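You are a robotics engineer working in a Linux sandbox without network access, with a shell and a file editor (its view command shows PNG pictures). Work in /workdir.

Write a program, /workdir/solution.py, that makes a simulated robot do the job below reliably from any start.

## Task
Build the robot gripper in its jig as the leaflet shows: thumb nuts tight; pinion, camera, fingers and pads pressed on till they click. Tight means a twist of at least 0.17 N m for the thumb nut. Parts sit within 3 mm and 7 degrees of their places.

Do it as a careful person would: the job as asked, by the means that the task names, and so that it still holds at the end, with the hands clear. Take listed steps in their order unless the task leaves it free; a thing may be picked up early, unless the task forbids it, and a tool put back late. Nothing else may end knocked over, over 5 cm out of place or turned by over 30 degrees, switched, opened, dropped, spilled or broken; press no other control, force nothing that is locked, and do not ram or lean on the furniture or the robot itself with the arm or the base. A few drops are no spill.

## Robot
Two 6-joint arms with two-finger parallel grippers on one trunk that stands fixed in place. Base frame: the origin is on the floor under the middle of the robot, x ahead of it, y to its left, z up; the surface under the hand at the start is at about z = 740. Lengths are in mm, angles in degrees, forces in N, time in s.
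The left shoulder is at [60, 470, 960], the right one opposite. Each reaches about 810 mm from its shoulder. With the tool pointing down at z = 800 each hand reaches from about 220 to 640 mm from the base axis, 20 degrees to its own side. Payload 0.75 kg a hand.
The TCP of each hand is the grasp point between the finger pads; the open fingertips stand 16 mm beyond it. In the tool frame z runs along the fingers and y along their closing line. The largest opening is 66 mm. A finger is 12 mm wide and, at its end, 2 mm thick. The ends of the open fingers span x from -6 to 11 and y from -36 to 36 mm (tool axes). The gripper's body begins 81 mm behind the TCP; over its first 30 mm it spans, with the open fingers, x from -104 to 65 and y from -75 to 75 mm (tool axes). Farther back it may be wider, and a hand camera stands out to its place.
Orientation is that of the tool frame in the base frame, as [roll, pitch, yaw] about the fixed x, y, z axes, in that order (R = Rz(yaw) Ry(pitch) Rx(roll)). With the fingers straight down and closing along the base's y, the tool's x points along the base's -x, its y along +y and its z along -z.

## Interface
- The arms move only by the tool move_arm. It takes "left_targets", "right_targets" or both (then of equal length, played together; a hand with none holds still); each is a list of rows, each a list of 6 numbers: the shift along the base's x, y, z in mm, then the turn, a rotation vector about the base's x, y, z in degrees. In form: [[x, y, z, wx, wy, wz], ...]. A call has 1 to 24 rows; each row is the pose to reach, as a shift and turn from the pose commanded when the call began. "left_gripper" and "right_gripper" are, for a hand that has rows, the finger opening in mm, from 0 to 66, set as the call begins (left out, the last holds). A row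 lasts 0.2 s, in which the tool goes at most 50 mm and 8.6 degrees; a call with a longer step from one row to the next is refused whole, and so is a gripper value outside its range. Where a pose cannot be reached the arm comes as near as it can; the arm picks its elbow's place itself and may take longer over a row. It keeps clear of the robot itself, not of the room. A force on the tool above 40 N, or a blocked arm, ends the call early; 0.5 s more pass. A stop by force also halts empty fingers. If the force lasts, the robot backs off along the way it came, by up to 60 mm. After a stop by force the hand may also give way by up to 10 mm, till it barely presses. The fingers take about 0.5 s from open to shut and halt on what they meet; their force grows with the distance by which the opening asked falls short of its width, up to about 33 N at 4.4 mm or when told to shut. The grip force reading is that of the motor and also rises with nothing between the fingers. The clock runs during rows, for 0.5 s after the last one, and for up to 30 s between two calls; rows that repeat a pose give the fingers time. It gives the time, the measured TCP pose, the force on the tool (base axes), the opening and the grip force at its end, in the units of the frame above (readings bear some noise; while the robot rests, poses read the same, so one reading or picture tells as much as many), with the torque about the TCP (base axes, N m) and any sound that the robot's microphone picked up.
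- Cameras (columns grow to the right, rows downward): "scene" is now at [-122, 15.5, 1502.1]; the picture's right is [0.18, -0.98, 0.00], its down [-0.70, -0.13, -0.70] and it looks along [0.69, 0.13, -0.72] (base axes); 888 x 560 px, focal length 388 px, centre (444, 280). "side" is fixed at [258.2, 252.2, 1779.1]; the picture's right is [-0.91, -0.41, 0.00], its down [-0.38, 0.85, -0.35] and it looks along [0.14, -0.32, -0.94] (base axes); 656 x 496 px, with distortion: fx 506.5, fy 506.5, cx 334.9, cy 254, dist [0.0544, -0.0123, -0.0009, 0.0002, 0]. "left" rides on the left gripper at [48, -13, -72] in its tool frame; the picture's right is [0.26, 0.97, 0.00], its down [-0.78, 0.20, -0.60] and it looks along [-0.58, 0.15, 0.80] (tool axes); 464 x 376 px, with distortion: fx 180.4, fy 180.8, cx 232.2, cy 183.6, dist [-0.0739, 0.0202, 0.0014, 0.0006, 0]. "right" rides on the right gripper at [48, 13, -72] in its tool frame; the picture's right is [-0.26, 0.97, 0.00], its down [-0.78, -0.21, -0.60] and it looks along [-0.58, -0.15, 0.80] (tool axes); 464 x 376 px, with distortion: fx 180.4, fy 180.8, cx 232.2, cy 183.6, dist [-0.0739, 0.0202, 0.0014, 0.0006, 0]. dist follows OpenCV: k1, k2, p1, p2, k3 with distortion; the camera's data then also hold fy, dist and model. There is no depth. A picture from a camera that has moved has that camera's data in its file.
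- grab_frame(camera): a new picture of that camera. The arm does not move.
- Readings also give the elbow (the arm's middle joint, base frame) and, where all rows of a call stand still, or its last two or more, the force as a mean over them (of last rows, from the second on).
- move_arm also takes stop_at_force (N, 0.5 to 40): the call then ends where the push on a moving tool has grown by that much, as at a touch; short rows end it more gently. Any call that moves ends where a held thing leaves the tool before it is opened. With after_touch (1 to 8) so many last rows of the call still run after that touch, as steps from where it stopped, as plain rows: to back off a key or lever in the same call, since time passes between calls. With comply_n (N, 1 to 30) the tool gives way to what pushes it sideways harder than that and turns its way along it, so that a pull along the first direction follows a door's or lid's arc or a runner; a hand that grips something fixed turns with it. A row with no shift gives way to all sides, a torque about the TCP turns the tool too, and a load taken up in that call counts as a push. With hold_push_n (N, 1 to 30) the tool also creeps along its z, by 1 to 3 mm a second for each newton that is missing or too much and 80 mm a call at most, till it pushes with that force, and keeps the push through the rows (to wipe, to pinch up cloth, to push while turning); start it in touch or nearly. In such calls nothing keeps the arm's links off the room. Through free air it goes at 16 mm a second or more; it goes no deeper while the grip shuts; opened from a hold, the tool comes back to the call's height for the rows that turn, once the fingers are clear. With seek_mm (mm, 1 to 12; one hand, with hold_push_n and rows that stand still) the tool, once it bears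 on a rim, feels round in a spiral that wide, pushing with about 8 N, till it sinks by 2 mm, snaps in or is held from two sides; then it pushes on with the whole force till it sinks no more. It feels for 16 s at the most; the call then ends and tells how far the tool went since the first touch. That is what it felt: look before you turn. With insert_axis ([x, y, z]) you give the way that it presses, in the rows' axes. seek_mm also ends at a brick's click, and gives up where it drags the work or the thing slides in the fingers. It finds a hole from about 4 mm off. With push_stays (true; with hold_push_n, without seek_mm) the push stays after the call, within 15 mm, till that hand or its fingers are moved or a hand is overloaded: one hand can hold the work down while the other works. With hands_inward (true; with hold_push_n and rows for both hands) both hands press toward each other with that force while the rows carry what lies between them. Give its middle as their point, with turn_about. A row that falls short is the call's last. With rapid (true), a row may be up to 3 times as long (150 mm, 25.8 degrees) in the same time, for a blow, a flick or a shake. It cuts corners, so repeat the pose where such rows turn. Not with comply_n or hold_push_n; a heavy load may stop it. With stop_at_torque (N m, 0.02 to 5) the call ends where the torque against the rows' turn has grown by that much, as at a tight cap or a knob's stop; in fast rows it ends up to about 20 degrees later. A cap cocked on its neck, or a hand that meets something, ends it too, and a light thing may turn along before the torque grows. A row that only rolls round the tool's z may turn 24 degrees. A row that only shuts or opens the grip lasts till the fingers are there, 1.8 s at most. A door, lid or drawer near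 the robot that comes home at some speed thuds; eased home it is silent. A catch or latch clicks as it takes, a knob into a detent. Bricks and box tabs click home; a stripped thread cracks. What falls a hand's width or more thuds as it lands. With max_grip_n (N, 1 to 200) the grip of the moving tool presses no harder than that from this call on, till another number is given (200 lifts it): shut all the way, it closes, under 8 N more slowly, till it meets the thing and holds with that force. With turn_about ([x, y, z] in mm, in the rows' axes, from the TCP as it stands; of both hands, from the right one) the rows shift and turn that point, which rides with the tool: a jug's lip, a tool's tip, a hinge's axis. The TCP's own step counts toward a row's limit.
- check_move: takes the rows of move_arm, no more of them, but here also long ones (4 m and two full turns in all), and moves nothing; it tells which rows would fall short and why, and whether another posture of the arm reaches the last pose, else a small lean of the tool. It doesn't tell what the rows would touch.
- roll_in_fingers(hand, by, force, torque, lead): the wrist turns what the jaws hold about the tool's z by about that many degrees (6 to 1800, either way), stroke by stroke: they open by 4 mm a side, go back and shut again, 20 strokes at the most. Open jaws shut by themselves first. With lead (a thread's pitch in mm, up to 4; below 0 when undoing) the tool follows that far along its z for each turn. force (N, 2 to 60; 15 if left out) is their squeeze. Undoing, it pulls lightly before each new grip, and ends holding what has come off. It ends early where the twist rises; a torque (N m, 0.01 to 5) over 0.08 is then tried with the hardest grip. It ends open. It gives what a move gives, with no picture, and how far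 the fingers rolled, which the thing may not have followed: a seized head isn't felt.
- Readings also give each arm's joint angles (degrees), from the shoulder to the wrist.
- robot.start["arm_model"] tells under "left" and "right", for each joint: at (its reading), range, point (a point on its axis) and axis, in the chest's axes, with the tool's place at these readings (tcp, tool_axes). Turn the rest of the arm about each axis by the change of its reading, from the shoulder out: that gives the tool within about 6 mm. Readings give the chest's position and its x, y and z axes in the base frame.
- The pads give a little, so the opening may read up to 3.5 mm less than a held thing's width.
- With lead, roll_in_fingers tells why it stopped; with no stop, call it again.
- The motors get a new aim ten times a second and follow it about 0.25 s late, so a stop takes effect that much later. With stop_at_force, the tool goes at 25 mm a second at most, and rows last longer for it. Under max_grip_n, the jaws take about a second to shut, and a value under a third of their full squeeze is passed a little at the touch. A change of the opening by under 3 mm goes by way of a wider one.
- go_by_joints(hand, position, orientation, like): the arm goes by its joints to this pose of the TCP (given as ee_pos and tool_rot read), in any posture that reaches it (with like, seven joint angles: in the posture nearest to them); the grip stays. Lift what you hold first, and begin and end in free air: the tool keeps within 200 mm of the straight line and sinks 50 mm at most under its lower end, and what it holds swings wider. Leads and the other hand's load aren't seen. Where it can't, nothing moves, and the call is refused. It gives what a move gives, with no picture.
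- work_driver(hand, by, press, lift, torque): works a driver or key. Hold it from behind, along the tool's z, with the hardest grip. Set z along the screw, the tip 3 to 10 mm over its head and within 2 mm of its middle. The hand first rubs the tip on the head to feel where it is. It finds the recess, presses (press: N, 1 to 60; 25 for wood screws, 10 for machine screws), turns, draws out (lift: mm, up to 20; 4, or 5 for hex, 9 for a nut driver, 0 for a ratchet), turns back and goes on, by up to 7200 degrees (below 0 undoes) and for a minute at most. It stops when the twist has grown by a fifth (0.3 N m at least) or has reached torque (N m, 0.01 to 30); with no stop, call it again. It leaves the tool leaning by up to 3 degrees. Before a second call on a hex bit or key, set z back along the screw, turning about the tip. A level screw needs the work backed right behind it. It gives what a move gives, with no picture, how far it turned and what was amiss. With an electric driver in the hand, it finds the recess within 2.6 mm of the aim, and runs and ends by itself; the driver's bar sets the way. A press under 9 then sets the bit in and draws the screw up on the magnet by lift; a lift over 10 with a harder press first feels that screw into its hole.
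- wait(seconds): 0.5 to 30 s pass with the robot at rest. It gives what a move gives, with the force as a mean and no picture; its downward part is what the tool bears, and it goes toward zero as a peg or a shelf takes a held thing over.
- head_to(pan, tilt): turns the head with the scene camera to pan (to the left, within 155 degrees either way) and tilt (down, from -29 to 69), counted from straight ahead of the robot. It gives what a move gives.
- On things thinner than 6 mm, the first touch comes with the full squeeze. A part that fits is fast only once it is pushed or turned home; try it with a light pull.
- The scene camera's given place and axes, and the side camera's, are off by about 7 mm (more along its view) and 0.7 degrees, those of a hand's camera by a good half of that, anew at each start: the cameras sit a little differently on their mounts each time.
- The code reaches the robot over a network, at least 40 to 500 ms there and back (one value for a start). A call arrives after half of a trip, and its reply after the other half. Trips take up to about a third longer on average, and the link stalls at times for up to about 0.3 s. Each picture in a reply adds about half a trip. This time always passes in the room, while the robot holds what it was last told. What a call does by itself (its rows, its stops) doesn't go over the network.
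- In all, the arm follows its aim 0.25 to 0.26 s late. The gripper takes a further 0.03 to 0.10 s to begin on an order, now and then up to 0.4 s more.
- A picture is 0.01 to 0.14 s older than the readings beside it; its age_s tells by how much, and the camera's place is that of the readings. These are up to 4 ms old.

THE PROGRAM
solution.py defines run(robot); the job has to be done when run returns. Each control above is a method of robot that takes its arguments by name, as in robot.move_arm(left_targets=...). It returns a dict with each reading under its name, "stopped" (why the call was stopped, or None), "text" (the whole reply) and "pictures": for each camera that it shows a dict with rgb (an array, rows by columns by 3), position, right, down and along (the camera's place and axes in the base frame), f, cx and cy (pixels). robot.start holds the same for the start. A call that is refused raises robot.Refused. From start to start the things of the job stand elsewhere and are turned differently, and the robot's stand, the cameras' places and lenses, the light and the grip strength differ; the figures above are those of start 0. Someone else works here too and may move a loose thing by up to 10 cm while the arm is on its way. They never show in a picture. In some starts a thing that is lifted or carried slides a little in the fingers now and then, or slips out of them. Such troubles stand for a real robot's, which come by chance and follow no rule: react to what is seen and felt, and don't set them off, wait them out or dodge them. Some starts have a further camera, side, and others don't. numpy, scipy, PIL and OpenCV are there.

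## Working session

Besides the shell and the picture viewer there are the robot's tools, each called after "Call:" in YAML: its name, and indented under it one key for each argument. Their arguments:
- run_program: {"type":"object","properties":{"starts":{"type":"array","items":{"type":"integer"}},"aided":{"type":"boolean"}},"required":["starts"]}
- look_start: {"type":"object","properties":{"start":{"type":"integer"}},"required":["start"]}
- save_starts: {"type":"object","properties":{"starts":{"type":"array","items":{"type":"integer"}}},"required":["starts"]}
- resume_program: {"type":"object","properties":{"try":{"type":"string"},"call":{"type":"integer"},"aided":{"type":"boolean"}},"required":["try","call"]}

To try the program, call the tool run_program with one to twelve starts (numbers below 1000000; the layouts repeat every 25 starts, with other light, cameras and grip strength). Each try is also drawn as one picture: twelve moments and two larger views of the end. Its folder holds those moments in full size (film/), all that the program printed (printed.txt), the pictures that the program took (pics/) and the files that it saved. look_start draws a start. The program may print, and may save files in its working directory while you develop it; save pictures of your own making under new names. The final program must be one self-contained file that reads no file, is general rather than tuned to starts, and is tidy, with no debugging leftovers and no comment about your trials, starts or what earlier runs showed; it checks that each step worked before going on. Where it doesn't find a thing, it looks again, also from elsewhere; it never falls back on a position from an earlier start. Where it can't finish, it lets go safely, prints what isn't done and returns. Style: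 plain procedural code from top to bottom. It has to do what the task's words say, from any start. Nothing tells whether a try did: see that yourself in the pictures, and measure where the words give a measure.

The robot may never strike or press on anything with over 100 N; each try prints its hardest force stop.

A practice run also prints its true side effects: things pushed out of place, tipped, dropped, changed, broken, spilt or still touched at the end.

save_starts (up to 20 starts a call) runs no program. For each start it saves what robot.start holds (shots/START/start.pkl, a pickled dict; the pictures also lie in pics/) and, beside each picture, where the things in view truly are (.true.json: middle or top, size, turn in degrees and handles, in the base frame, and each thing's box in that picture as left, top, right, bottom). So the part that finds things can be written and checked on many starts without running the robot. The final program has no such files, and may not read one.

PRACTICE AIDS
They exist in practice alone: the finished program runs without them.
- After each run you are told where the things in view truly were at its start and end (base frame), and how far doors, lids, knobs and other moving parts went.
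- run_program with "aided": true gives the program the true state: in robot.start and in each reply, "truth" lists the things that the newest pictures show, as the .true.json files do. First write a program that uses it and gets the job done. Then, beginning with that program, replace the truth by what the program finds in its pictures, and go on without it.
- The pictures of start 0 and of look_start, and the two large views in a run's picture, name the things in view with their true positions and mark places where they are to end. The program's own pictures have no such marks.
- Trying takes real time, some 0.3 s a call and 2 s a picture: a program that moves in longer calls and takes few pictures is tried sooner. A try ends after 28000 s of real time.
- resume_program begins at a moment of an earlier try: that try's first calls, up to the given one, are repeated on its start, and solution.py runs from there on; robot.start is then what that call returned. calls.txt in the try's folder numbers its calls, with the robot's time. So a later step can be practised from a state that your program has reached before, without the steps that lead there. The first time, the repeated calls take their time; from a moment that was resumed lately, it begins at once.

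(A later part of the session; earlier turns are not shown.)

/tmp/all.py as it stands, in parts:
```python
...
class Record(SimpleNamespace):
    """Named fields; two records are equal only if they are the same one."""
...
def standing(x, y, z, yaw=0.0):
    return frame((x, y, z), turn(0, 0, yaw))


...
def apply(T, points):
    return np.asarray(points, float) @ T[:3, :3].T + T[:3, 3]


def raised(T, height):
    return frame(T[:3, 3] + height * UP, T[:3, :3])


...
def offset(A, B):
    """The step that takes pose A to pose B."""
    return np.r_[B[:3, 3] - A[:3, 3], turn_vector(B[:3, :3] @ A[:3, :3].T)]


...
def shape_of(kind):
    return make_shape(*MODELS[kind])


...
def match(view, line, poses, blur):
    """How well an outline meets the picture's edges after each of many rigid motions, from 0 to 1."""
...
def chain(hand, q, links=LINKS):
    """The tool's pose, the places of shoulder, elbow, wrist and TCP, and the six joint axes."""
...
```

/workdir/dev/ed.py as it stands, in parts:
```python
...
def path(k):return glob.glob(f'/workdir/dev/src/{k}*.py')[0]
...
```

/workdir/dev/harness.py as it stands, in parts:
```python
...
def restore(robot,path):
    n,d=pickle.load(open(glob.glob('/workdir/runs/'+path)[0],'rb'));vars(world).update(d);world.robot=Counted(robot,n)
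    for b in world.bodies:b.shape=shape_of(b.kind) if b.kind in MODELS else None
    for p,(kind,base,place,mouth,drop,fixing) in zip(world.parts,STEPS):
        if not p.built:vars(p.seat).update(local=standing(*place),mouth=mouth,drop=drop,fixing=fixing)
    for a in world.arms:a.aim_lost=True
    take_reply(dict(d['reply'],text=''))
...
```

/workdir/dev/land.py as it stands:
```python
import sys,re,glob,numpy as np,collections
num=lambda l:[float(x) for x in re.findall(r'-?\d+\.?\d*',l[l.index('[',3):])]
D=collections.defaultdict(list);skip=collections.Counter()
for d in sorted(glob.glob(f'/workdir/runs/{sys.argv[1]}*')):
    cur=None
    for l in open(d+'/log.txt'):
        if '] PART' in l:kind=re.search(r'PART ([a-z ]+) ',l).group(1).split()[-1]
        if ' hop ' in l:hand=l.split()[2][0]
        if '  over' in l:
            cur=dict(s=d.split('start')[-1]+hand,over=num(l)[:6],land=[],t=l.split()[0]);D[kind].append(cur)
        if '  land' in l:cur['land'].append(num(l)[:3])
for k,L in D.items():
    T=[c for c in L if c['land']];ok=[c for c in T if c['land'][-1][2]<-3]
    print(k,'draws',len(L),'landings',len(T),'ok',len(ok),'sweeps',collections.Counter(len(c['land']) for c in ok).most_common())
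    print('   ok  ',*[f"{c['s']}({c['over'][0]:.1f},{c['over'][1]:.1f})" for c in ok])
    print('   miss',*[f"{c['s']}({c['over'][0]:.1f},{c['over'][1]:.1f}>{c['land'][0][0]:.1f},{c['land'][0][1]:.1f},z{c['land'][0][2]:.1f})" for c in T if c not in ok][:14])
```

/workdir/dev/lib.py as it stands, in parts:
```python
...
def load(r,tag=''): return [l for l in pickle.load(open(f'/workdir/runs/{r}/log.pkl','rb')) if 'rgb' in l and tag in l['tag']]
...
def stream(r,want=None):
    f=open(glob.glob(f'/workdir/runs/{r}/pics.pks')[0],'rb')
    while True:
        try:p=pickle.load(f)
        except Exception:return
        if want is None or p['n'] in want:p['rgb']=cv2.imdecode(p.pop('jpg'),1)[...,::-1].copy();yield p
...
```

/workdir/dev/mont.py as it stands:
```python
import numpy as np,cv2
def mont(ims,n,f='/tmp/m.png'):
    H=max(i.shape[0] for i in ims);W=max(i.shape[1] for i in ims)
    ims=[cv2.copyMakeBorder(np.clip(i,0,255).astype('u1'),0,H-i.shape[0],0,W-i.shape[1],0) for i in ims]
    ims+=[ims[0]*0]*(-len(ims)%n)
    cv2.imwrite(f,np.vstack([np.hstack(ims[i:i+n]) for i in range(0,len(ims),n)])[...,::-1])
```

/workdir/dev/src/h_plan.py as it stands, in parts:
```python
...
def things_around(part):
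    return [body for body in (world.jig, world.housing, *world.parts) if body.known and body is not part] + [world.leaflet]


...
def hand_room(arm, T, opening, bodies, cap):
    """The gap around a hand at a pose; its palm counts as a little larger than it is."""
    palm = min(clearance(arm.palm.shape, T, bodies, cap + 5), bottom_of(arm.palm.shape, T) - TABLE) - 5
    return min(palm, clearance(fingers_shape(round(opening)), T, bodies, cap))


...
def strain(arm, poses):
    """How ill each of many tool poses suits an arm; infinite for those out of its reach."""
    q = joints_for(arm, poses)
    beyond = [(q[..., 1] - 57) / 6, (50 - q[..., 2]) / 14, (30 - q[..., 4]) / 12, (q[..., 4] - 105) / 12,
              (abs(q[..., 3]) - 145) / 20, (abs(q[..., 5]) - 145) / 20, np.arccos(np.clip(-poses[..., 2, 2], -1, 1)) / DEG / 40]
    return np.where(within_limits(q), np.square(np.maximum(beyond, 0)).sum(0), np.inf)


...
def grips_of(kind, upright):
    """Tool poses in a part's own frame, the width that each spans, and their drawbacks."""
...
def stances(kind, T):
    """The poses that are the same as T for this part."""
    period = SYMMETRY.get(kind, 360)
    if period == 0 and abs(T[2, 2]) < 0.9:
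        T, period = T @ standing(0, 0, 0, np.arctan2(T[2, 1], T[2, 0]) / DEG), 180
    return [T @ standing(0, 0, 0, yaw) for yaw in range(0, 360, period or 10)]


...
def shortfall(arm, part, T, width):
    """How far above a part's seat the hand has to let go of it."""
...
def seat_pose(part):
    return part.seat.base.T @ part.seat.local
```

```bash
cd /workdir/dev; cat > /tmp/a.py <<'E'
import sys;sys.path.insert(0,'/workdir/dev')
from lib import *
F=[];S=[]
for d in sorted(glob.glob('/workdir/runs/028*/moves.pkl')):
    for m in pickle.load(open(d,'rb')):
        t=m['reply']['text']
        T=chain(m['h'],m['q'])[0];P=apply(T,shape_of(m['h']+' palm').corners)
        if P[:,0].min()<260:(F if 'out of reach' in t else S).append(P[:,[0,2]])
for X,Z in((160,833),(160,820),(150,833),(170,825),(165,820),(170,815)):
    g=lambda P:np.linalg.norm(np.maximum(P-[X,Z],0),axis=1).min()
    print(X,Z,np.sort([g(P) for P in F]).round(),np.sort([g(P) for P in S])[:12].round())
E
python /tmp/a.py
```

```text
160 833 [ 6.  6.  6.  6.  6.  6.  6.  6.  7.  8.  8. 11. 13. 13. 14. 15. 17. 17. 18. 19. 19. 19. 19.] [ 6. 20. 20. 20. 21. 22. 24. 25. 30. 30. 30. 30.]
160 820 [14. 15. 17. 18. 18. 18. 18. 18. 18. 19. 19. 19. 19. 19. 19. 19. 19. 20. 24. 26. 26. 27. 27.] [16. 22. 29. 29. 30. 30. 31. 31. 32. 33. 34. 34.]
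150 833 [12. 12. 13. 13. 13. 13. 14. 15. 16. 16. 16. 16. 16. 17. 17. 18. 27. 27. 28. 29. 29. 29. 29.] [15. 29. 29. 29. 30. 30. 32. 32. 40. 40. 40. 40.]
170 825 [ 7.  7.  8.  8.  9.  9.  9.  9.  9. 11. 12. 12. 12. 13. 13. 13. 14. 14. 16. 16. 16. 16. 17.] [ 9. 11. 20. 20. 20. 20. 21. 21. 22. 23. 23. 24.]
165 820 [12. 13. 13. 13. 14. 14. 14. 14. 14. 17. 17. 18. 18. 18. 18. 18. 19. 19. 23. 23. 23. 23. 24.] [15. 18. 26. 26. 26. 27. 27. 28. 29. 29. 29. 29.]
170 815 [ 8.  8. 10. 10. 10. 11. 13. 13. 14. 17. 18. 22. 22. 23. 23. 23. 24. 24. 24. 24. 25. 25. 25.] [14. 18. 22. 22. 24. 24. 24. 24. 24. 24. 25. 25.]
```

```bash
cd /workdir/runs; tail -qn1 028_start*/log.txt; ls 028_start7/pics | wc -l; for k in rack deck cover; do grep -H "SEATED.*$k" 028_start*/log.txt | sed -E 's/028_start//; s/.log.txt//; s/np.float64\((.{4})[0-9]*\)/\1/g; s/\.0([,)])/\1/g; s/  +/ /g; s/SEATED //; s/([0-9]\.[0-9])[0-9]([] ][^f]*\])/\1\2/g' | cut -c1-200; done
```

```text
[5056] cpu 161
[1073] cpu 72
[5962] cpu 150
[231] cpu 30
[1125] cpu 109
[1815] cpu 112
[1664] cpu 92
[1358] cpu 71
576
0:[729] blue rack 0.7 [ 1.4 -1.56 0.35 0.1 0.52 -2.06] free 0.7 [ 0.86 -1.45 0.78 0.5 3.79 -2.7 ] [(551, -53, 816, 87)]
0:[808] orange rack 0.8 [-0.99 0.86 0.16 -0.02 0.09 0.29] free 0.8 [-0.92 0.89 0.49 -0.08 -0.13 0.37] [(562, -74, 813, -90)]
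13:[714] blue rack 0.8 [ 0.6 -0.36 -0.08 0.07 -0.12 0.2 ] free 0.8 [ 0.59 -0.48 0.18 -0.37 -0.2 0.25] [(550, 46, 813, 90)]
13:[811] orange rack 0.4 [ 0.2 0.54 0.79 0.11 0.33 -0.69] free 0.5 [0.08 0.67 4.3 3.52 0.46 0.33] [(559, 26, 815, -89)]
18:[735] blue rack 0.7 [-0.55 -0.59 -0.03 0.14 -0.06 -0.12] free 0.8 [-0.3 0.03 -0.04 3. -0.64 -0.48] [(550, 44, 813, 90)]
18:[947] orange rack 0.9 [ 0.32 0.39 0.26 -0.23 -0.19 -0.13] free 0.9 [ 0.37 0.31 0.47 -0.33 -0.49 -0.15] [(560, 24, 813, -89)]
5:[756] blue rack 0.8 [-0.0 0.19 0.12 -0.13 -0.09 0.31] free 0.8 [-0.08 0.23 0.02 0.53 -0.06 0.28] [(549, 44, 813, 90)]
5:[847] orange rack 0.8 [ 0.39 0.32 0.12 -0.18 0.11 0.02] free 0.8 [ 0.42 0.18 0.32 -0.57 0.04 -0.09] [(560, 24, 813, -90)]
7:[651] blue rack 0.7 [-0.24 0.66 0.01 0.06 -0.19 0.4 ] free 0.7 [-0.15 0.78 0.15 0.95 -0.52 0.44] [(548, 45, 813, 90)]
7:[729] orange rack 0.8 [-1.41 -0.47 0.19 -0.14 0.07 -0.18] free 0.8 [-1.5 -0.54 0.38 0.06 0.06 -0.23] [(559, 27, 813, -90)]
9:[762] blue rack 0.7 [ 1.65 0.25 0.05 0.12 -0.03 0.14] free 0.8 [ 1.79 0.21 0.24 0.02 -0.25 0.57] [(551, -52, 813, 91)]
9:[850] orange rack 0.8 [-1.24 0.1 -0.05 0.15 -0.04 0.07] free 0.8 [-1.09 0.54 0.12 1.07 -0.28 0.84] [(560, -73, 813, -89)]
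0:[573] deck 0.7 [-0.35 0.48 -0.04 0.3 -0.04 -0.19] free 0.7 [-0.34 0.52 -0.04 0.38 -0.04 -0.19] [(556, -64, 795, -90)]
13:[528] deck 0.8 [-0.17 -0.34 -0.15 -0.2 0.02 0.51] free 0.8 [-0.2 -0.39 -0.07 -0.3 0.03 0.51] [(554, 36, 795, 91)]
18:[513] deck 0.8 [-0.36 0.13 0.27 0.16 0.1 0.49] free 0.8 [-0.37 0.15 0.37 0.2 0.16 0.5 ] [(555, 36, 795, -90)]
4:[615] deck 0.6 [-0.73 0.35 2.15 -1.8 -0.25 -0.11] free 0.7 [-0.59 -0.64 4.29 -6.05 -0.19 -0.23] [(556, -64, 799, -90)]
5:[576] deck 0.8 [ 0.3 -0.74 0.01 0.09 0.02 0.07] free 0.8 [ 0.29 -0.75 0.05 0.09 0.03 0.07] [(554, 35, 795, -90)]
7:[452] deck 0.7 [ 0.3 -0.01 0.21 -0.17 -0.11 0.03] free 0.7 [ 0.35 -0.05 0.3 -0.33 -0.12 0.03] [(555, 35, 795, -90)]
9:[592] deck 0.8 [-0.4 0. 0.18 0.02 -0. 0.43] free 0.8 [-0.4 0.01 0.23 0.04 -0.02 0.43] [(555, -64, 795, -89)]
0:[1515] cover 0.8 [-0.04 -0.78 1.06 0.59 -0. -0.01] free 0.8 [-0.28 -0.94 1.74 0.99 0.04 -0.03] [(556, -64, 817, -90)]
18:[1481] cover 0.8 [ 0.35 0.61 0.38 -0.11 0.11 0.04] free 0.8 [ 0.36 0.61 0.48 -0.18 0.14 0.04] [(555, 35, 817, -90)]
5:[1479] cover 0.3 [ 0. 0. -0. 0. 0. -0.] free 0.7 [ 0.28 3.08 9.14 -7.16 6.49 -2.99] [(560, 33, 826, 87)]
7:[1162] cover 0.8 [ 0.09 -0.34 0.28 -0.15 0.06 -0.05] free 0.8 [ 0.12 -0.38 0.54 -0.3 0.07 -0.04] [(555, 36, 817, -90)]
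```

```bash
cd /workdir; dev/lg 028_start4 560 620 obs; echo; dev/lg 028_start13 765 815; echo; dev/lg 028_start0 680 730
```

```text
[561] obs 98 r deck 0.9 [-0.1 -0.11 -0.19 0.04 0.02 -0.01]
[563] obs 99 r deck 0.9 [ 0.0 0.08 0.22 0.06 0. -0. ]
[568] lowered 4 [-0.6 -1.34 0.76 -0.1 0.27 0.02]
[571] obs 100 r deck 0.8 [ 1.04 0.66 0.17 0.27 -0.05 0.19]
[571] in hand [ 0.2 0.0 -1.03 -0.11 -0.2 -0.11] 57.5
[591] obs 101 l housing 0.6 [-0.6 0.44 -0.24 0.16 0.33 0.27]
[591] obs 102 r deck 0.8 [-0.04 0.01 -0.04 -0. 0. -0. ]
[591] obs 101 l deck 0.7 [-0.8 0.08 0.21 0.21 -0.62 0.09]
[591] obs 102 r deck 0.8 [-0.08 0.02 -0.1 -0.01 -0.09 -0.01]
[591] obs 101 l deck 0.7 [-0.75 0.07 0.35 0.19 -0.59 0.1 ]
[595] obs 103 l housing 0.5 [-0.01 -0.19 -0.36 -0.06 0.05 0.04]
[595] obs 104 r deck 0.8 [-0.02 0.01 -0.02 -0.01 -0.08 0. ]
[595] obs 103 l deck 0.7 [-0.26 0.34 0.13 0.09 -0.01 -0.07]
[595] obs 104 r deck 0.8 [-0.03 0.02 -0.04 -0.02 -0.11 0. ]
[595] obs 103 l deck 0.7 [-0.24 0.33 0.15 0.09 0.02 -0.07]
[595] over 1 [-3.7 0.0 1.61 -0.09 0.35 0.1 ]
[600] obs 105 l housing 0.6 [ 0.18 -0.31 -0.16 -0.03 0.1 0.03]
[600] obs 106 r deck 0.8 [-0.01 -0.01 -0.03 -0.03 -0.03 0.01]
[600] obs 105 l deck 0.7 [ 0.13 0.02 0.03 0.05 -0.01 -0.02]
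[600] obs 106 r deck 0.8 [-0.02 0.02 -0.04 -0.06 -0.03 0.02]
[600] obs 105 l deck 0.7 [ 0.13 0.01 0.06 0.06 -0. -0.03]
[602] over 2 [-0.8 0.0 1.81 0.17 0.24 0.06]
[603] land [-1.0 0.18 -5.22 0.1 0.76 -0.18]
[606] before 0.5 [ 1.7 0.2 4.88 0.37 -0.26 -0.11] 0.0 [-1.5, -0.6, 7.0]
[608] before 2 [ 2.5 0.57 4.8 1.21 -0.29 -0.17] 0.0 [-6.1, -5.7, 9.7]
[609] before 4 [ 2.7 0.77 4.65 1.72 -0.16 -0.21] 0.0 [-6.9, -6.2, 14.3]
[615] obs 108 r housing 0.7 [ 1. 0.13 0.34 0.09 -0.05 -0.16]
[615] obs 107 l housing 0.7 [ 0.69 0.03 0.01 -0.01 0.05 -0.01]
[615] obs 108 r deck 0.7 [-0.56 0.71 4.1 -0.3 5.93 -0.09]
[615] obs 107 l deck 0.7 [-0.01 0.04 0.12 0.16 0.2 -0.17]
[615] obs 108 r deck 0.7 [-0.51 0.53 0.64 -0.45 5.93 -0.08]
[615] obs 107 l deck 0.7 [-0.09 0.19 -0.4 0.25 0.22 -0.19]
[615] obs 108 r deck 0.7 [-0.51 0.67 -3.43 -0.29 5.88 -0.08]
[615] obs 107 l deck 0.7 [-0.11 0.12 -0.4 0.17 0.28 -0.17]
[615] obs 108 r deck 0.7 [-0.34 0.54 -6.39 -1.04 6.16 0.05]
[615] obs 107 l deck 0.7 [-0.32 0.22 -1.25 0.6 0.13 -0.32]
[615] obs 108 r deck 0.3 [ 0. 0. -0. 0. -0. 0.]
[615] obs 107 l deck 0.5 [-1.53 1.31 -5.08 -1.95 1.49 -0.99]
[615] obs 108 r deck 0.4 [-0. 0. 0. 0. -0. 0.]
[615] obs 107 l deck 0.3 [-0. 0. 0. 0. 0. -0.]
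[615] obs 108 r deck 0.4 [ 0. 0. -0. 0. -0. 0.]
[615] obs 107 l deck 0.2 [-0. 0. 0. 0. 0. -0.]
[615] obs 108 r deck 0.3 [ 0. 0. -0. 0. -0. 0.]
[615] obs 107 l deck 0.2 [-0. 0. 0. 0. 0. -0.]
[615] obs 108 r deck 0.3 [ 0. 0. -0. 0. -0. 0.]
[615] obs 107 l deck 0.2 [-0. 0. 0. 0. 0. -0.]
[615] obs 108 r deck 0.3 [ 0. 0. -0. 0. -0. 0.]
[615] obs 107 l deck 0.3 [-0. 0. 0. 0. 0. -0.]
[615] obs 108 r deck 0.3 [ 0. 0. 0. 0. -0. 0.]
[615] obs 107 l deck 0.3 [-0. 0. 0. 0. 0. -0.]
[615] obs 108 r deck 0.2 [ 0. 0. -0. 0. -0. 0.]
[615] obs 107 l deck 0.4 [-0. 0. 0. 0. 0. -0.]
[615] obs 108 r deck 0.7 [-0.2 0.7 2.36 -0.22 2.72 -0.05]
[615] obs 107 l deck 0.5 [ 0.27 0.1 0.36 -0.16 -0.34 -0.07]
[615] SEATED deck 0.6 [-0.73 0.35 2.15 -1.8 -0.25 -0.11] free 0.78 [-0.59 -0.64 4.29 -6.05 -0.19 -0.23] [(556, -64, 799, -90)]
[615] TROUBLE the deck is not in its seat

[767] lowered 2 [-0.6 -1.29 -1.03 -0.28 0.17 -0.09]
[771] in hand [ 2.0 -0.49 1.13 -0.08 0.01 -0.41] 8.8
[790] over 3 [-0.7 0.19 1.73 0.03 -0.13 0.12]
[792] land [-1.4 -0.18 -5.19 -0.08 -0.02 0.01]
[794] before 0.5 [ 0.2 -0.78 4.43 0.18 -0.59 0.08] 0.0 [0.4, 1.8, 5.8]
[795] before 2 [ 1.5 -1.1 4.17 0.25 -1.15 0.24] 0.0 [-1.4, -2.1, 7.1]
[797] before 4 [ 3.1 -1.8 3.78 0.14 -1.9 0.45] 0.0 [-2.3, -1.9, 10.8]
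[800] slide 1.24
[802] slide 1.6
[803] slide 1.49
[804] slide 0.93
[811] SEATED orange rack 0.4 [ 0.2 0.54 0.79 0.11 0.33 -0.69] free 0.54 [0.08 0.67 4.3 3.52 0.46 0.33] [(559, 26, 815, -89)]
[811] CHECKPOINT 7 call 426

[681] in hand [ 1.1 -0.16 0.77 -0.31 -0.68 -0.42] 8.9
[701] over 1 [-1.5 -1.55 3. -0.12 2.31 0.14]
[705] over 1 [-1.7 -0.14 1.63 -0.34 1.09 -0.02]
[708] land [-0.8 1.98 -1.84 0.02 1. -0.04]
[710] land [ 0. 0.8 -6.54 -0.06 0.91 0.27]
[711] before 0.5 [ 1.0 0.92 4.35 -0.07 0.44 0.27] 0.0 [-6.2, -5.9, 9.2]
[712] before 2 [ 1.6 0.95 4.02 -0.32 -0.05 0.26] 0.0 [-11.2, -13.1, 7.1]
[714] before 4 [ 2.2 1.15 3.61 -0.71 -0.53 0.66] 0.0 [-9.5, -10.2, 11.4]
[716] slide -1.85
[718] slide -2.22
[719] slide -1.8
[720] slide -1.15
[721] slide 1.14
[722] slide 1.25
[723] slide 1.95
[729] SEATED blue rack 0.7 [ 1.4 -1.56 0.35 0.1 0.52 -2.06] free 0.79 [ 0.86 -1.45 0.78 0.5 3.79 -2.7 ] [(551, -53, 816, 87)]
[729] CHECKPOINT 6 call 434
```

```bash
cd /workdir; python dev/land.py 028 | cut -c1-520; dev/lg 028_start5 1330 1480
```

```text
battery draws 13 landings 7 ok 7 sweeps [(1, 5), (2, 2)]
   ok   0r(-1.6,0.3) 13l(-0.2,0.3) 18l(-0.8,0.1) 4r(-0.9,-0.6) 5l(-1.6,0.6) 7l(-1.3,0.3) 9r(-1.6,-0.6)
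   miss
controller draws 12 landings 7 ok 7 sweeps [(1, 5), (2, 2)]
   ok   0r(-1.4,1.1) 13r(-1.0,1.0) 18l(-0.4,-1.0) 4r(-0.6,0.3) 5l(-1.0,-0.5) 7l(-1.4,-0.3) 9r(-1.3,0.8)
   miss
servo draws 16 landings 8 ok 7 sweeps [(1, 6), (2, 1)]
   ok   0r(-1.2,-0.1) 13l(-1.1,-0.7) 18l(-0.4,-0.9) 4r(-0.3,-0.1) 5l(-0.8,-0.2) 7l(-1.8,0.4) 9r(-1.2,0.4)
   miss 9r(0.1,0.4>2.1,-0.1,z0.2)
deck draws 11 landings 7 ok 7 sweeps [(1, 6), (2, 1)]
   ok   0r(-0.7,-0.7) 13l(-1.3,0.1) 18l(-0.9,0.0) 4r(-0.8,0.0) 5l(-1.3,-0.1) 7l(-1.5,-0.1) 9r(-1.5,-0.9)
   miss
pinion draws 10 landings 6 ok 6 sweeps [(1, 5), (2, 1)]
   ok   0l(-1.8,0.2) 13l(-0.6,-0.4) 18l(-0.5,0.6) 5l(-1.4,0.4) 7l(-0.7,-1.3) 9r(-1.0,-0.1)
   miss
rack draws 18 landings 12 ok 12 sweeps [(1, 10), (2, 2)]
   ok   0r(-1.8,-0.1) 0r(-0.3,-0.0) 13l(-1.2,-1.0) 13r(-0.7,0.2) 18l(-1.5,0.6) 18r(-0.6,0.9) 5l(-0.2,-1.1) 5l(-1.5,-0.1) 7l(-1.6,0.1) 7r(-1.2,-0.5) 9r(-0.7,0.3) 9r(0.1,0.4)
   miss
spacer draws 23 landings 17 ok 12 sweeps [(1, 9), (2, 3)]
   ok   0r(-1.4,-0.0) 0r(-1.4,1.0) 13l(-0.6,-0.4) 13r(-0.6,0.7) 18l(-0.8,0.1) 18r(-0.1,0.2) 5l(-1.2,-0.6) 5r(-1.0,1.2) 7l(-1.3,-0.1) 7r(-1.8,-0.5) 9r(-1.6,-0.1) 9r(-0.8,0.1)
   miss 0r(-1.2,1.1>0.1,-0.5,z-0.4) 9r(-0.6,-0.1>1.7,-0.2,z-0.0) 9r(0.1,0.2>1.5,-0.1,z0.6) 9r(-0.7,0.4>1.5,0.3,z0.7) 9r(-0.4,0.7>1.0,0.2,z0.7)
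roller draws 29 landings 20 ok 10 sweeps [(1, 6), (2, 4)]
   ok   0r(-1.0,-0.5) 0r(-1.1,0.5) 18l(-1.1,-0.1) 18r(-1.3,-0.2) 5l(0.1,-0.1) 5r(-0.8,-0.7) 7l(-1.5,-0.1) 7r(-1.3,-0.9) 9r(-0.9,-0.7) 9r(-1.1,-0.5)
   miss 0r(-1.9,-0.4>0.4,-0.5,z-0.4) 0r(-0.6,0.2>1.1,-0.5,z-0.6) 18l(-1.5,0.4>-0.8,1.6,z1.3) 18l(-1.4,0.3>-0.8,1.3,z1.0) 5l(-1.2,0.5>-0.9,0.9,z0.0) 5l(-1.2,-0.2>0.2,1.9,z0.5) 5l(-1.2,0.0>-0.2,0.4,z0.1) 5r(-1.2,0.6>-0.0,0.4,z0.4) 9r(-0.5,0.2>1.3,-0.3,z0.4) 9r(-0.6,-0.1>1.7,-0.1,z0.5)
cover draws 21 landings 12 ok 4 sweeps [(1, 2), (3, 1), (2, 1)]
   ok   0r(-1.6,-0.2) 18l(-1.5,-0.1) 5l(-1.4,-0.5) 7l(-1.3,-0.4)
   miss 0r(-0.2,-0.1>2.9,0.3,z2.7) 0r(-0.4,-1.4>0.5,0.3,z1.8) 0r(-0.2,-0.4>1.9,0.7,z1.7) 0r(-0.9,-1.2>0.3,-0.3,z1.6) 0r(-0.7,-0.6>1.6,-0.3,z1.9) 0r(-0.7,-0.8>0.6,0.8,z1.6) 0r(-1.4,-0.9>-0.3,0.6,z1.7) 0r(0.5,-0.1>0.5,0.3,z1.6)
camera draws 5 landings 3 ok 3 sweeps [(2, 2), (1, 1)]
   ok   0r(-0.7,-0.2) 18r(-1.1,0.7) 7r(-1.4,-0.4)
   miss
nut draws 9 landings 6 ok 4 sweeps [(1, 3), (3, 1)]
   ok   0l(-1.3,0.4) 18l(-1.9,0.1) 18r(-0.1,-0.2) 18r(-1.1,-0.1)
   miss 0r(-1.4,-1.2>0.9,-0.7,z-0.0) 0r(-1.5,-0.7>0.6,-0.7,z1.0)
finger draws 51 landings 21 ok 2 sweeps [(1, 2)]
   ok   7l(-0.4,0.1) 7r(-1.3,0.1)
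   miss 0r(-1.5,-1.0>-0.3,-0.3,z0.4) 0r(-0.7,-1.1>0.4,-0.6,z0.3) 0r(-1.7,-0.8>0.1,0.1,z0.3) 0r(-0.9,-0.4>0.3,0.4,z0.2) 0r(-0.6,-0.9>0.2,-0.3,z0.8) 0r(-1.6,-0.6>-0.2,-0.4,z0.8) 0r(-1.5,-1.2>-0.8,-0.8,z0.0) 0r(-1.4,-0.8>0.3,-0.1,z-0.5) 0r(-1.2,-0.8>0.3,0.1,z-0.4) 0r(-1.8,-0.6>0.5,-0.1,z-0.5) 0r(-1.6,-0.5>0.5,-0.1,z-0.6) 0r(-0.9,-1.4>0.1,-0.8,z-0.6) 0r(-0.8,-1.1>-0.2,-0.5,z-0.6) 0r(-0.9,-0.5>0.5,0.2,z-0.5)
pad draws 3 landings 2 ok 2 sweeps [(2, 1), (1, 1)]
   ok   7l(-0.5,-0.1) 7r(0.2,0.2)
   miss
[1330] PART cover 0.6 [650.89 341.68 740. ] 89 0 [(658, 312, 748, -92)]
[1330] hop left 6 lean 12 False [-15. 58. 53. 4. 55. -15.] [-20. 33. 103. -13. 33. 51.]
[1352] lowered 9 [ 1.4 -0.11 -0.94 -0.12 -0.34 0.21]
[1354] opening 0.0 6
[1356] TROUBLE the cover was not gripped
[1370] PART cover 0.7 [651.24 324.71 740. ] 89 0 [(658, 312, 748, -92)]
[1370] hop left 6 lean 16 False [-14. 56. 58. -3. 48. 15.] [ -30. 42. 85. 16. 59. -132.]
[1391] lowered 6 [ 0.4 -0.28 -0.5 0. -0.18 0.2 ]
[1395] SLID 0.73 0.86
[1395] in hand [-0.1 0.37 1.48 0.11 0.44 3.07] 4.8
[1404] SLID 0.36 0.76
[1412] left at [-0.5 0.2 -0.01 -0.03 -0. 0.92]
[1412] hop left 58 lean 32 True [-14. 55. 66. -19. 81. -36.] [ -34. 59. 43. -29. 59. -114.]
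[1439] lowered 11 [-0.9 0.25 -1.33 0.15 0.13 0.15]
[1443] in hand [ 1.0 0.6 1.27 -0.26 -0.06 -0.04] 57.2
[1461] over 2 [-1.3 -0.46 2.91 -0.16 0.15 0.03]
[1462] land [ 1.4 -0.2 -0.46 -0.77 -0.19 -0. ]
[1464] land [ 2.1 -1.08 -2.01 -1.01 -0.39 -0.15]
[1466] land [ 3.2 -1.01 -3.33 -1.34 -1. -0.8 ]
[1468] before 0.5 [ 6.3 0.11 7.24 -2.02 -1.93 -1.16] 0.0 [4.4, -1.2, 15.3]
[1470] before 2 [ 6.5 0.18 7.45 -2.58 -1.96 -1.56] 0.0 [-1.8, 3.6, 11.4]
[1472] before 4 [ 7.4 0.3 7.15 -3.41 -2.21 -2.01] 0.0 [5.1, -1, 16.1]
[1479] SEATED cover 0.3 [ 0. 0. -0. 0. 0. -0.] free 0.75 [ 0.28 3.08 9.14 -7.16 6.49 -2.99] [(560, 33, 826, 87)]
[1479] TROUBLE the cover is not in its seat
```

```bash
cd /workdir/dev; cat > parts.py <<'E'
import sys,re;sys.path.insert(0,'/workdir/dev')
from lib import *
import collections
D=collections.defaultdict(list)
for d in sorted(glob.glob(f'/workdir/runs/{sys.argv[1]}*')):
    for l in open(d+'/log.txt'):
        m=re.match(r'\[(\d+)\] PART ([a-z ]+) ([\d.]+) \[(.*?)\] (\S+) (\S+) (.*)',l)
        if m:
            t,k,sc,p,yaw,tilt,tr=m.groups();p=np.array(p.split(),float);tr=eval(tr)
            c=apply(standing(*p,float(yaw)),shape_of(k).middle)
            e=min([np.linalg.norm(c[:2]-x[:2]) for x in tr],default=np.nan)
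            D[k.split()[-1]].append(f"{d.split('start')[-1]}:{float(sc):.2f}"[:]+('' if not e>4 else f"/{e:.0f}@{t}")+('T' if float(tilt)>20 else ''))
for k in D:print(k,*D[k])
E
python parts.py 028; grep -H "TROUBLE\|SURVEY" ../runs/028*/log.txt | sed -E 's/.*028_start//; s/.log.txt//; s/TROUBLE the//' | tr '\n' ';'
```

```text
battery 0:0.85 13:0.87/5@164 18:0.82 2:0.87 4:0.84 5:0.85/9@162 7:0.85/7@160 9:0.85
controller 0:0.83/5@279 13:0.84/5@248 18:0.80 4:0.77 5:0.83/6@241 5:0.78/6@282 5:0.78/6@325 5:0.79/6@365 7:0.77/9@238 9:0.83
servo 0:0.75/5@388 13:0.71/4@391 18:0.79 4:0.75 5:0.81/8@441 7:0.75/8@326 9:0.83/5@378
deck 0:0.80/5@469 13:0.79/5@469 18:0.72 4:0.78 5:0.80/11@525 7:0.75/9@405 9:0.79/4@480
pinion 0:0.83/6@594 13:0.80/6@546 18:0.75 5:0.79/14@594 7:0.79/9@469 9:0.77/4@611
rack 0:0.83/7@660 0:0.85/6@749 13:0.84/4@618 13:0.79 18:0.80 18:0.82 18:0.82 18:0.82 18:0.83 5:0.82/8@656 5:0.84/8@779 7:0.80/5@542 7:0.76/5@679 9:0.81/6@706 9:0.84/5@787
spacer 0:0.85/7@829 0:0.83/6@897 13:0.86 13:0.75/6@928 18:0.86 18:0.85 5:0.86/10@869 5:0.87/13@972 7:0.85/5@747 7:0.86/8@865 9:0.86/6@869 9:0.83/7@960
roller 0:0.60/5@1014 0:0.45/7@1162 13:0.65/5@997 13:0.64/4@1016 13:0.65/4@1040 13:0.65/4@1063 18:0.58 18:0.58/6@1200T 18:0.58 5:0.59/11@1039 5:0.61/8@1110 5:0.60/9@1233 7:0.59/6@942 7:0.59/6@1014 9:0.60/5@1117 9:0.61/5@1221
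cover 0:0.76/6@1232 0:0.74/4@1452 18:0.71 5:0.64/31@1330 5:0.77/14@1370 7:0.79/10@1097 9:0.80/5@1338
camera 0:0.61/8@1528 18:0.84 7:0.79/7@1182
nut 0:0.84/7@1596 0:0.75/17@2744T 0:0.79/16@2864T 0:0.81/7@3655 18:0.83 18:0.62 18:0.79/10@4134T
finger 0:0.77 0:0.78 0:0.77 0:0.78 7:0.75 7:0.79/6@1392
pad 7:0.85 7:0.86
0:[1087]   SURVEY;0:[1418]  cover did not find its place;0:[2728]  thumb nut did not get tight;0:[2778]  thumb nut slipped out;0:[2796]   SURVEY;0:[4521]  blue finger did not find its place;0:[4676]  blue finger did not find its place;0:[4862]  blue finger did not find its place;0:[5028]  blue finger did not find its place;13:[997] TROUBLE no grip brings the roller to its place;13:[1016] TROUBLE no grip brings the roller to its place;13:[1040] TROUBLE no grip brings the roller to its place;13:[1063] TROUBLE no grip brings the roller to its place;18:[779]  right arm was stopped on its way;18:[817]  right arm was stopped on its way;18:[855]  right arm was stopped on its way;18:[1179]  roller was not gripped;18:[4034]  thumb nut did not get tight;18:[4053]   SURVEY;18:[5610]  thumb nut did not get tight;18:[5627]   SURVEY;18:[5695]   SURVEY;18:[5760]  thumb nut is nowhere to be seen;18:[5765]   SURVEY;18:[5826]   SURVEY;18:[5890]   SURVEY;18:[5958]  thumb nut is nowhere to be seen;2:[189]  right arm was stopped on its way;2:[203]  left arm was stopped on its way;2:[214]  left arm was stopped on its way;2:[226]  left arm was stopped on its way;4:[615]  deck is not in its seat;4:[642]   SURVEY;4:[697]   SURVEY;4:[755]  deck is nowhere to be seen;4:[761]   SURVEY;4:[811]   SURVEY;4:[872]   SURVEY;4:[935]  deck is nowhere to be seen;4:[945]   SURVEY;4:[996]   SURVEY;4:[1055]   SURVEY;4:[1115]  deck is nowhere to be seen;5:[260]  left arm was stopped on its way;5:[302]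  left arm was stopped on its way;5:[343]  left arm was stopped on its way;5:[1090]  left arm was stopped on its way;5:[1356]  cover was not gripped;5:[1479]  cover is not in its seat;5:[1502]   SURVEY;5:[1557]   SURVEY;5:[1619]  cover is nowhere to be seen;5:[1625]   SURVEY;5:[1682]   SURVEY;5:[1747]   SURVEY;5:[1808]  cover is nowhere to be seen;9:[1357]  cover slipped out;
```

```bash
cd /workdir; dev/lg 028_start5 1315 1352 obs | head -30; python - <<'E'
import sys;sys.path.insert(0,'/workdir/dev')
from lib import *
print([(p['n'],round(p['t'])) for p in stream('028_start5',range(170,260)) if 1300<p['t']<1395])
E
```

```text
[1330] obs 203 s cover 0.5 [-0.99 2.7 -0.66 0.21 0.12 -0.57]
[1330] obs 202 s cover 0.5 [-0.09 0.13 -0.42 0.06 -0.08 -0.19]
[1330] obs 202 s cover 0.7 [-0.5 -5.69 0.14 -0. -0.1 -0.77]
[1330] obs 203 s cover 0.5 [-0.14 0.17 -0.46 0.14 0.23 0.17]
[1330] PART cover 0.6 [650.89 341.68 740. ] 89 0 [(658, 312, 748, -92)]
[1330] hop left 6 lean 12 False [-15. 58. 53. 4. 55. -15.] [-20. 33. 103. -13. 33. 51.]
[1334] obs 204 l cover 0.4 [ 0.01 -2.26 -0.74 0.24 0.23 0.04]
[1337] obs 205 l cover 0.4 [ 0. 0. -0. 0. -0. -0.]
[1352] lowered 9 [ 1.4 -0.11 -0.94 -0.12 -0.34 0.21]
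[(200, 1305), (201, 1305), (202, 1320), (203, 1330), (204, 1334), (205, 1337), (206, 1364), (207, 1370), (208, 1379), (209, 1381)]
```

```bash
cd /workdir; python dev/v.py 028_start5 cover 0 202 203 204 205 206 207
```

```text
(no output)
```

View /tmp/m.png

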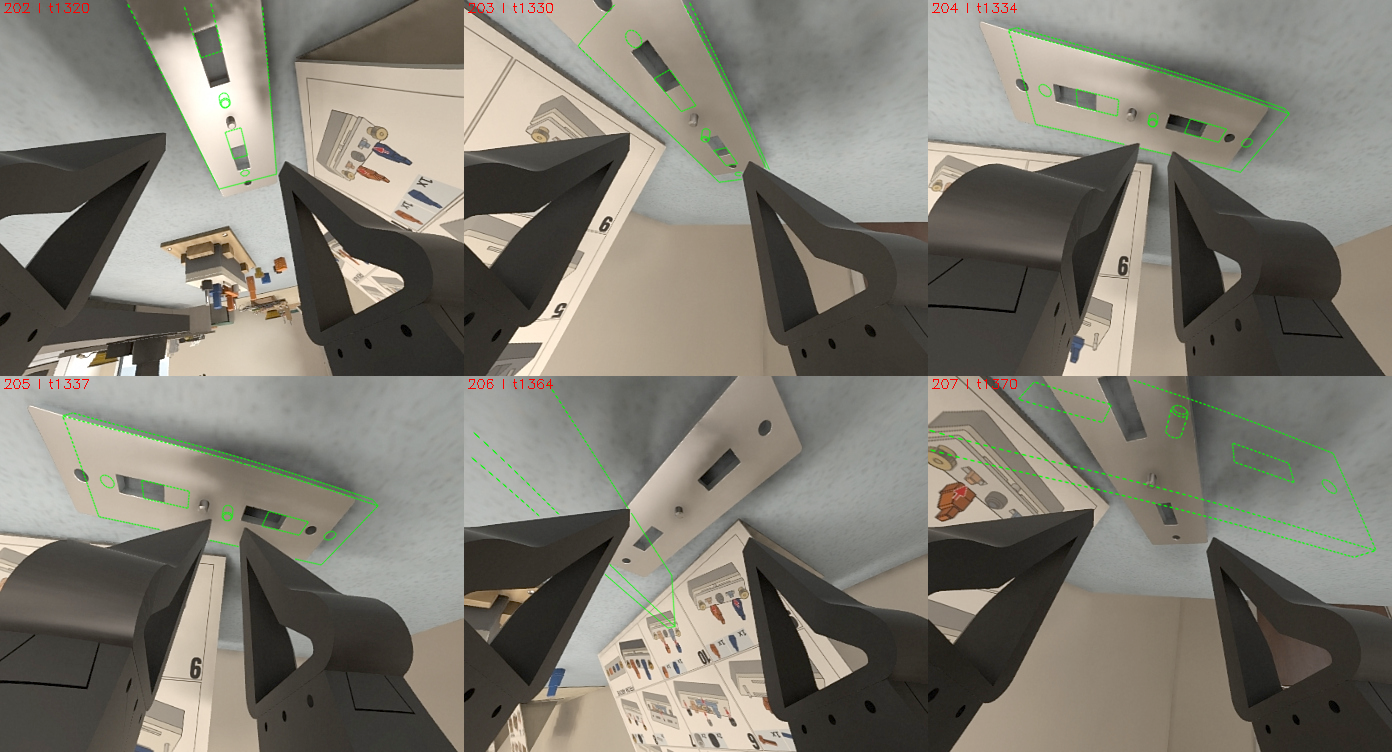

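```bash
cd /workdir; grep -H "SLID" runs/028*/log.txt | sed -E 's/.*028_start//; s/.log.txt//; s/ +SLID//' | tr '\n' ';'; echo; dev/lg 028_start9 1335 1360 obs | head -14; dev/lg 028_start13 990 1000; grep -l "left the tool" runs/*/log.txt runs/*/printed.txt; cat > /tmp/a.py <<'E'
import sys;sys.path.insert(0,'/workdir/dev')
import os;os.chdir('/tmp')
from harness import *
restore(Record(start=None,Refused=None),'028_start13/cp_9.pkl')
p=world.parts[9];print(world.jig.T[:3,3],p.T[:3,3])
for b in world.parts[:9]:print(b.kind,offset(seat_pose(b),b.T))
H,W,D=grips_of('roller',True)
for arm in world.arms:
    R=[]
    for S in stances('roller',seat_pose(p)):
        T=S@H;c=strain(arm,T)+1.5*strain(arm,raised(S,25)@H)
        for k in np.flatnonzero(np.isfinite(c)):R.append((round(c[k],1),shortfall(arm,p,T[k],12),round(np.arctan2(T[k][1,2],T[k][0,2])/DEG),round(np.arccos(-T[k][2,2])/DEG),round(hand_room(arm,raised(T[k],6),16,things_around(p),3),1)))
    print(arm.hand,len(R),np.array(sorted(R,key=lambda r:-r[-1])[:5]))
E
python /tmp/a.py
```

```text
0:[223] 0.71 0.94;0:[620] 0.29 0.89;0:[1253] 0.27 0.79;0:[1554] 0.43 0.77;0:[1649] 0.45 0.81;0:[2942] 0.73 0.92;0:[3707] 0.43 0.81;0:[5039] 0.5 0.8;13:[891] 0.69 0.83;18:[227] 0.49 0.94;18:[555] 0.68 0.79;18:[1039] 0.68 0.87;18:[1312] 0.64 0.76;18:[2585] 0.31 0.85;18:[4153] 0.74 0.87;18:[4197] 0.56 0.93;5:[1183] 0.62 0.72;5:[1203] 0.66 0.82;5:[1395] 0.73 0.86;5:[1404] 0.36 0.76;7:[830] 0.4 0.79;7:[1038] 0.85 0.99;9:[628] 0.59 0.69;9:[1291] 0.82 0.92;
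[1338] obs 212 s cover 0.8 [-3.96 -7.99 1.29 0. -0.29 -7.48]
[1338] obs 213 s cover 0.8 [-0.55 -0.03 -0.05 -0.14 0.04 -0.09]
[1338] obs 213 s cover 0.2 [ 0. -0. -0. 0. 0. 0.]
[1338] obs 212 s cover 0.1 [-0. 0. -0. -0. 0. 0.]
[1338] PART cover 0.8 [643.4 232.74 740. ] 82 0 [(645, 237, 748, -97)]
[1338] hop left 6 lean 20 False [-24. 57. 56. 8. 48. -25.] [-52. 41. 89. 22. 35. -57.]
[1342] obs 214 l cover 0.7 [ 0.88 0.03 1.33 0.02 -0.28 0.11]
[1345] obs 215 l cover 0.7 [-0.12 0.16 0.02 -0.04 -0.02 -0.01]
[1353] lowered 5 [ 0.1 0.08 -1.24 0.03 0.06 0.21]
[1357] TROUBLE the cover slipped out
[1357] SOUND stopped in row 1 (left hand): the held thing left the tool; the commanded pose is now the measured one
[1358] SHORT [-23.9 55.5 55.43 8.3 49.75 -24.34] [-23.9 51.17 53.9 8.06 52.65 -23.71] [-23.9 55.48 55.33 8.18 49.82 -24.33]
[1358] Traceback (most recent call last):
[1358] cpu 71
[997] PART roller 0.6 [469.38 -73.86 739.9 ] 1 0 [(555, 1, 772, 91), (431, -94, 745, -55), (469, -69, 745, -84)]
[997] TROUBLE no grip brings the roller to its place
runs/020_start2/log.txt
runs/028_start0/log.txt
runs/028_start18/log.txt
runs/028_start9/log.txt
[556.47  30.31 740.02] [469.61 -73.14 739.9 ]
battery [-0.49  0.03 -0.01  0.12 -0.06  0.06]
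controller [ 0.28 -0.4  -0.49  0.07  0.03  0.63]
servo [ 0.04  0.09 -0.14 -0.02 -0.07 -0.21]
deck [ 0.24  0.01  0.   -0.08  0.24  0.01]
pinion [ 0.13  0.01  0.16 -0.01  0.09 -0.  ]
blue rack [ 0.35  0.6  -0.07  0.14  0.06  0.21]
orange rack [ 0.54 -0.2   0.79  0.32 -0.11 -0.7 ]
spacer [-0.4  -0.01 -0.33 -0.02 -0.06 -0.  ]
spacer [-0.02  0.6  -0.28 -0.04 -0.02 -0.  ]
left 126 [[  9.6   inf   0.   36.    0.4]
 [  5.3   inf   0.   40.    0.3]
 [  3.9   inf   0.   44.    0.1]
 [  2.5   inf -10.   40.   -0.1]
 [  3.    inf -10.   44.   -0.1]]
right 47 [[ 5.6  inf 30.  44.  -1.3]
 [ 4.7  inf 40.  48.  -2. ]
 [ 4.2  inf 40.  44.  -2.2]
 [ 8.   inf 40.  40.  -2.3]
 [ 8.5  inf 50.  40.  -2.5]]
```

```bash
cd /workdir; cat > dev/mv.py <<'E'
"""mv.py RUN t0 t1: the moves"""
import sys;sys.path.insert(0,'/workdir/dev')
from lib import *
for m in pickle.load(open(f'/workdir/runs/{sys.argv[1]}/moves.pkl','rb')):
    if float(sys.argv[2])<=m['t']<=float(sys.argv[3]):
        r,h=m['reply'],m['h'];print(round(m['t'],1),h[0],m['pose'][:3,3].round(1),'op',r[h+'_opening'],r[h+'_grasp_force'],'F',r[h+'_force'])
E
python dev/mv.py 028_start9 1350 1359; python dev/mv.py 028_start5 1390 1410; grep -H " hop [a-z]* 6 " runs/028*/log.txt | cut -c9-70; python dev/v.py 028_start5 cover 60 210 211 212 ; ls runs/028_start9/film
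```

```text
1350.7 l [641.9 236.1 774.1] op 18.0 0.0 F [3.9, -1.4, 1.7]
1352.1 l [642.3 235.7 771.9] op 18.0 0.1 F [-1.4, 0.0, 3.1]
1353.3 l [641.8 236.3 767.7] op 18.0 0.0 F [-0.5, -0.2, 4.3]
1355.0 l [642.2 236.6 767.4] op 5.0 30.9 F [0.1, 0.5, 5.6]
1358.1 l [643.1 235.4 787.4] op 0.0 23.8 F [7.0, -4.0, 0.1]
1391.2 l [656.  308.9 770.3] op 17.8 0.0 F [-2.8, 1.2, 3.7]
1393.0 l [656.2 309.  770.1] op 4.8 33.2 F [-0.6, -0.2, 5.0]
1395.2 l [653.9 309.8 784.1] op 4.8 33.2 F [1.2, -0.8, -8.4]
1397.2 l [652.6 310.7 803.5] op 5.2 33.3 F [9.5, -1.9, -6.9]
1403.9 l [485.3 283.4 791.6] op 5.2 33.0 F [1.0, -0.7, 1.7]
1406.2 l [487.1 281.9 774.2] op 5.2 33.1 F [-3.8, 1.6, 1.5]
1407.5 l [487.2 282.  767.8] op 5.2 33.1 F [-5.1, 2.2, 6.7]
1408.6 l [486.8 282.3 768.1] op 5.2 33.3 F [-0.5, 0.3, -1.1]
_start0/log.txt:[1232]  hop left 6 lean 20 False [-24.  59.  5
_start5/log.txt:[1330]  hop left 6 lean 12 False [-15.  58.  5
_start5/log.txt:[1370]  hop left 6 lean 16 False [-14.  56.  5
_start9/log.txt:[1338]  hop left 6 lean 20 False [-24.  57.  5
00_0s.png
01_42s.png
02_89s.png
03_151s.png
04_215s.png
05_338s.png
06_469s.png
07_720s.png
08_843s.png
09_991s.png
10_1221s.png
11_1358s.png
```

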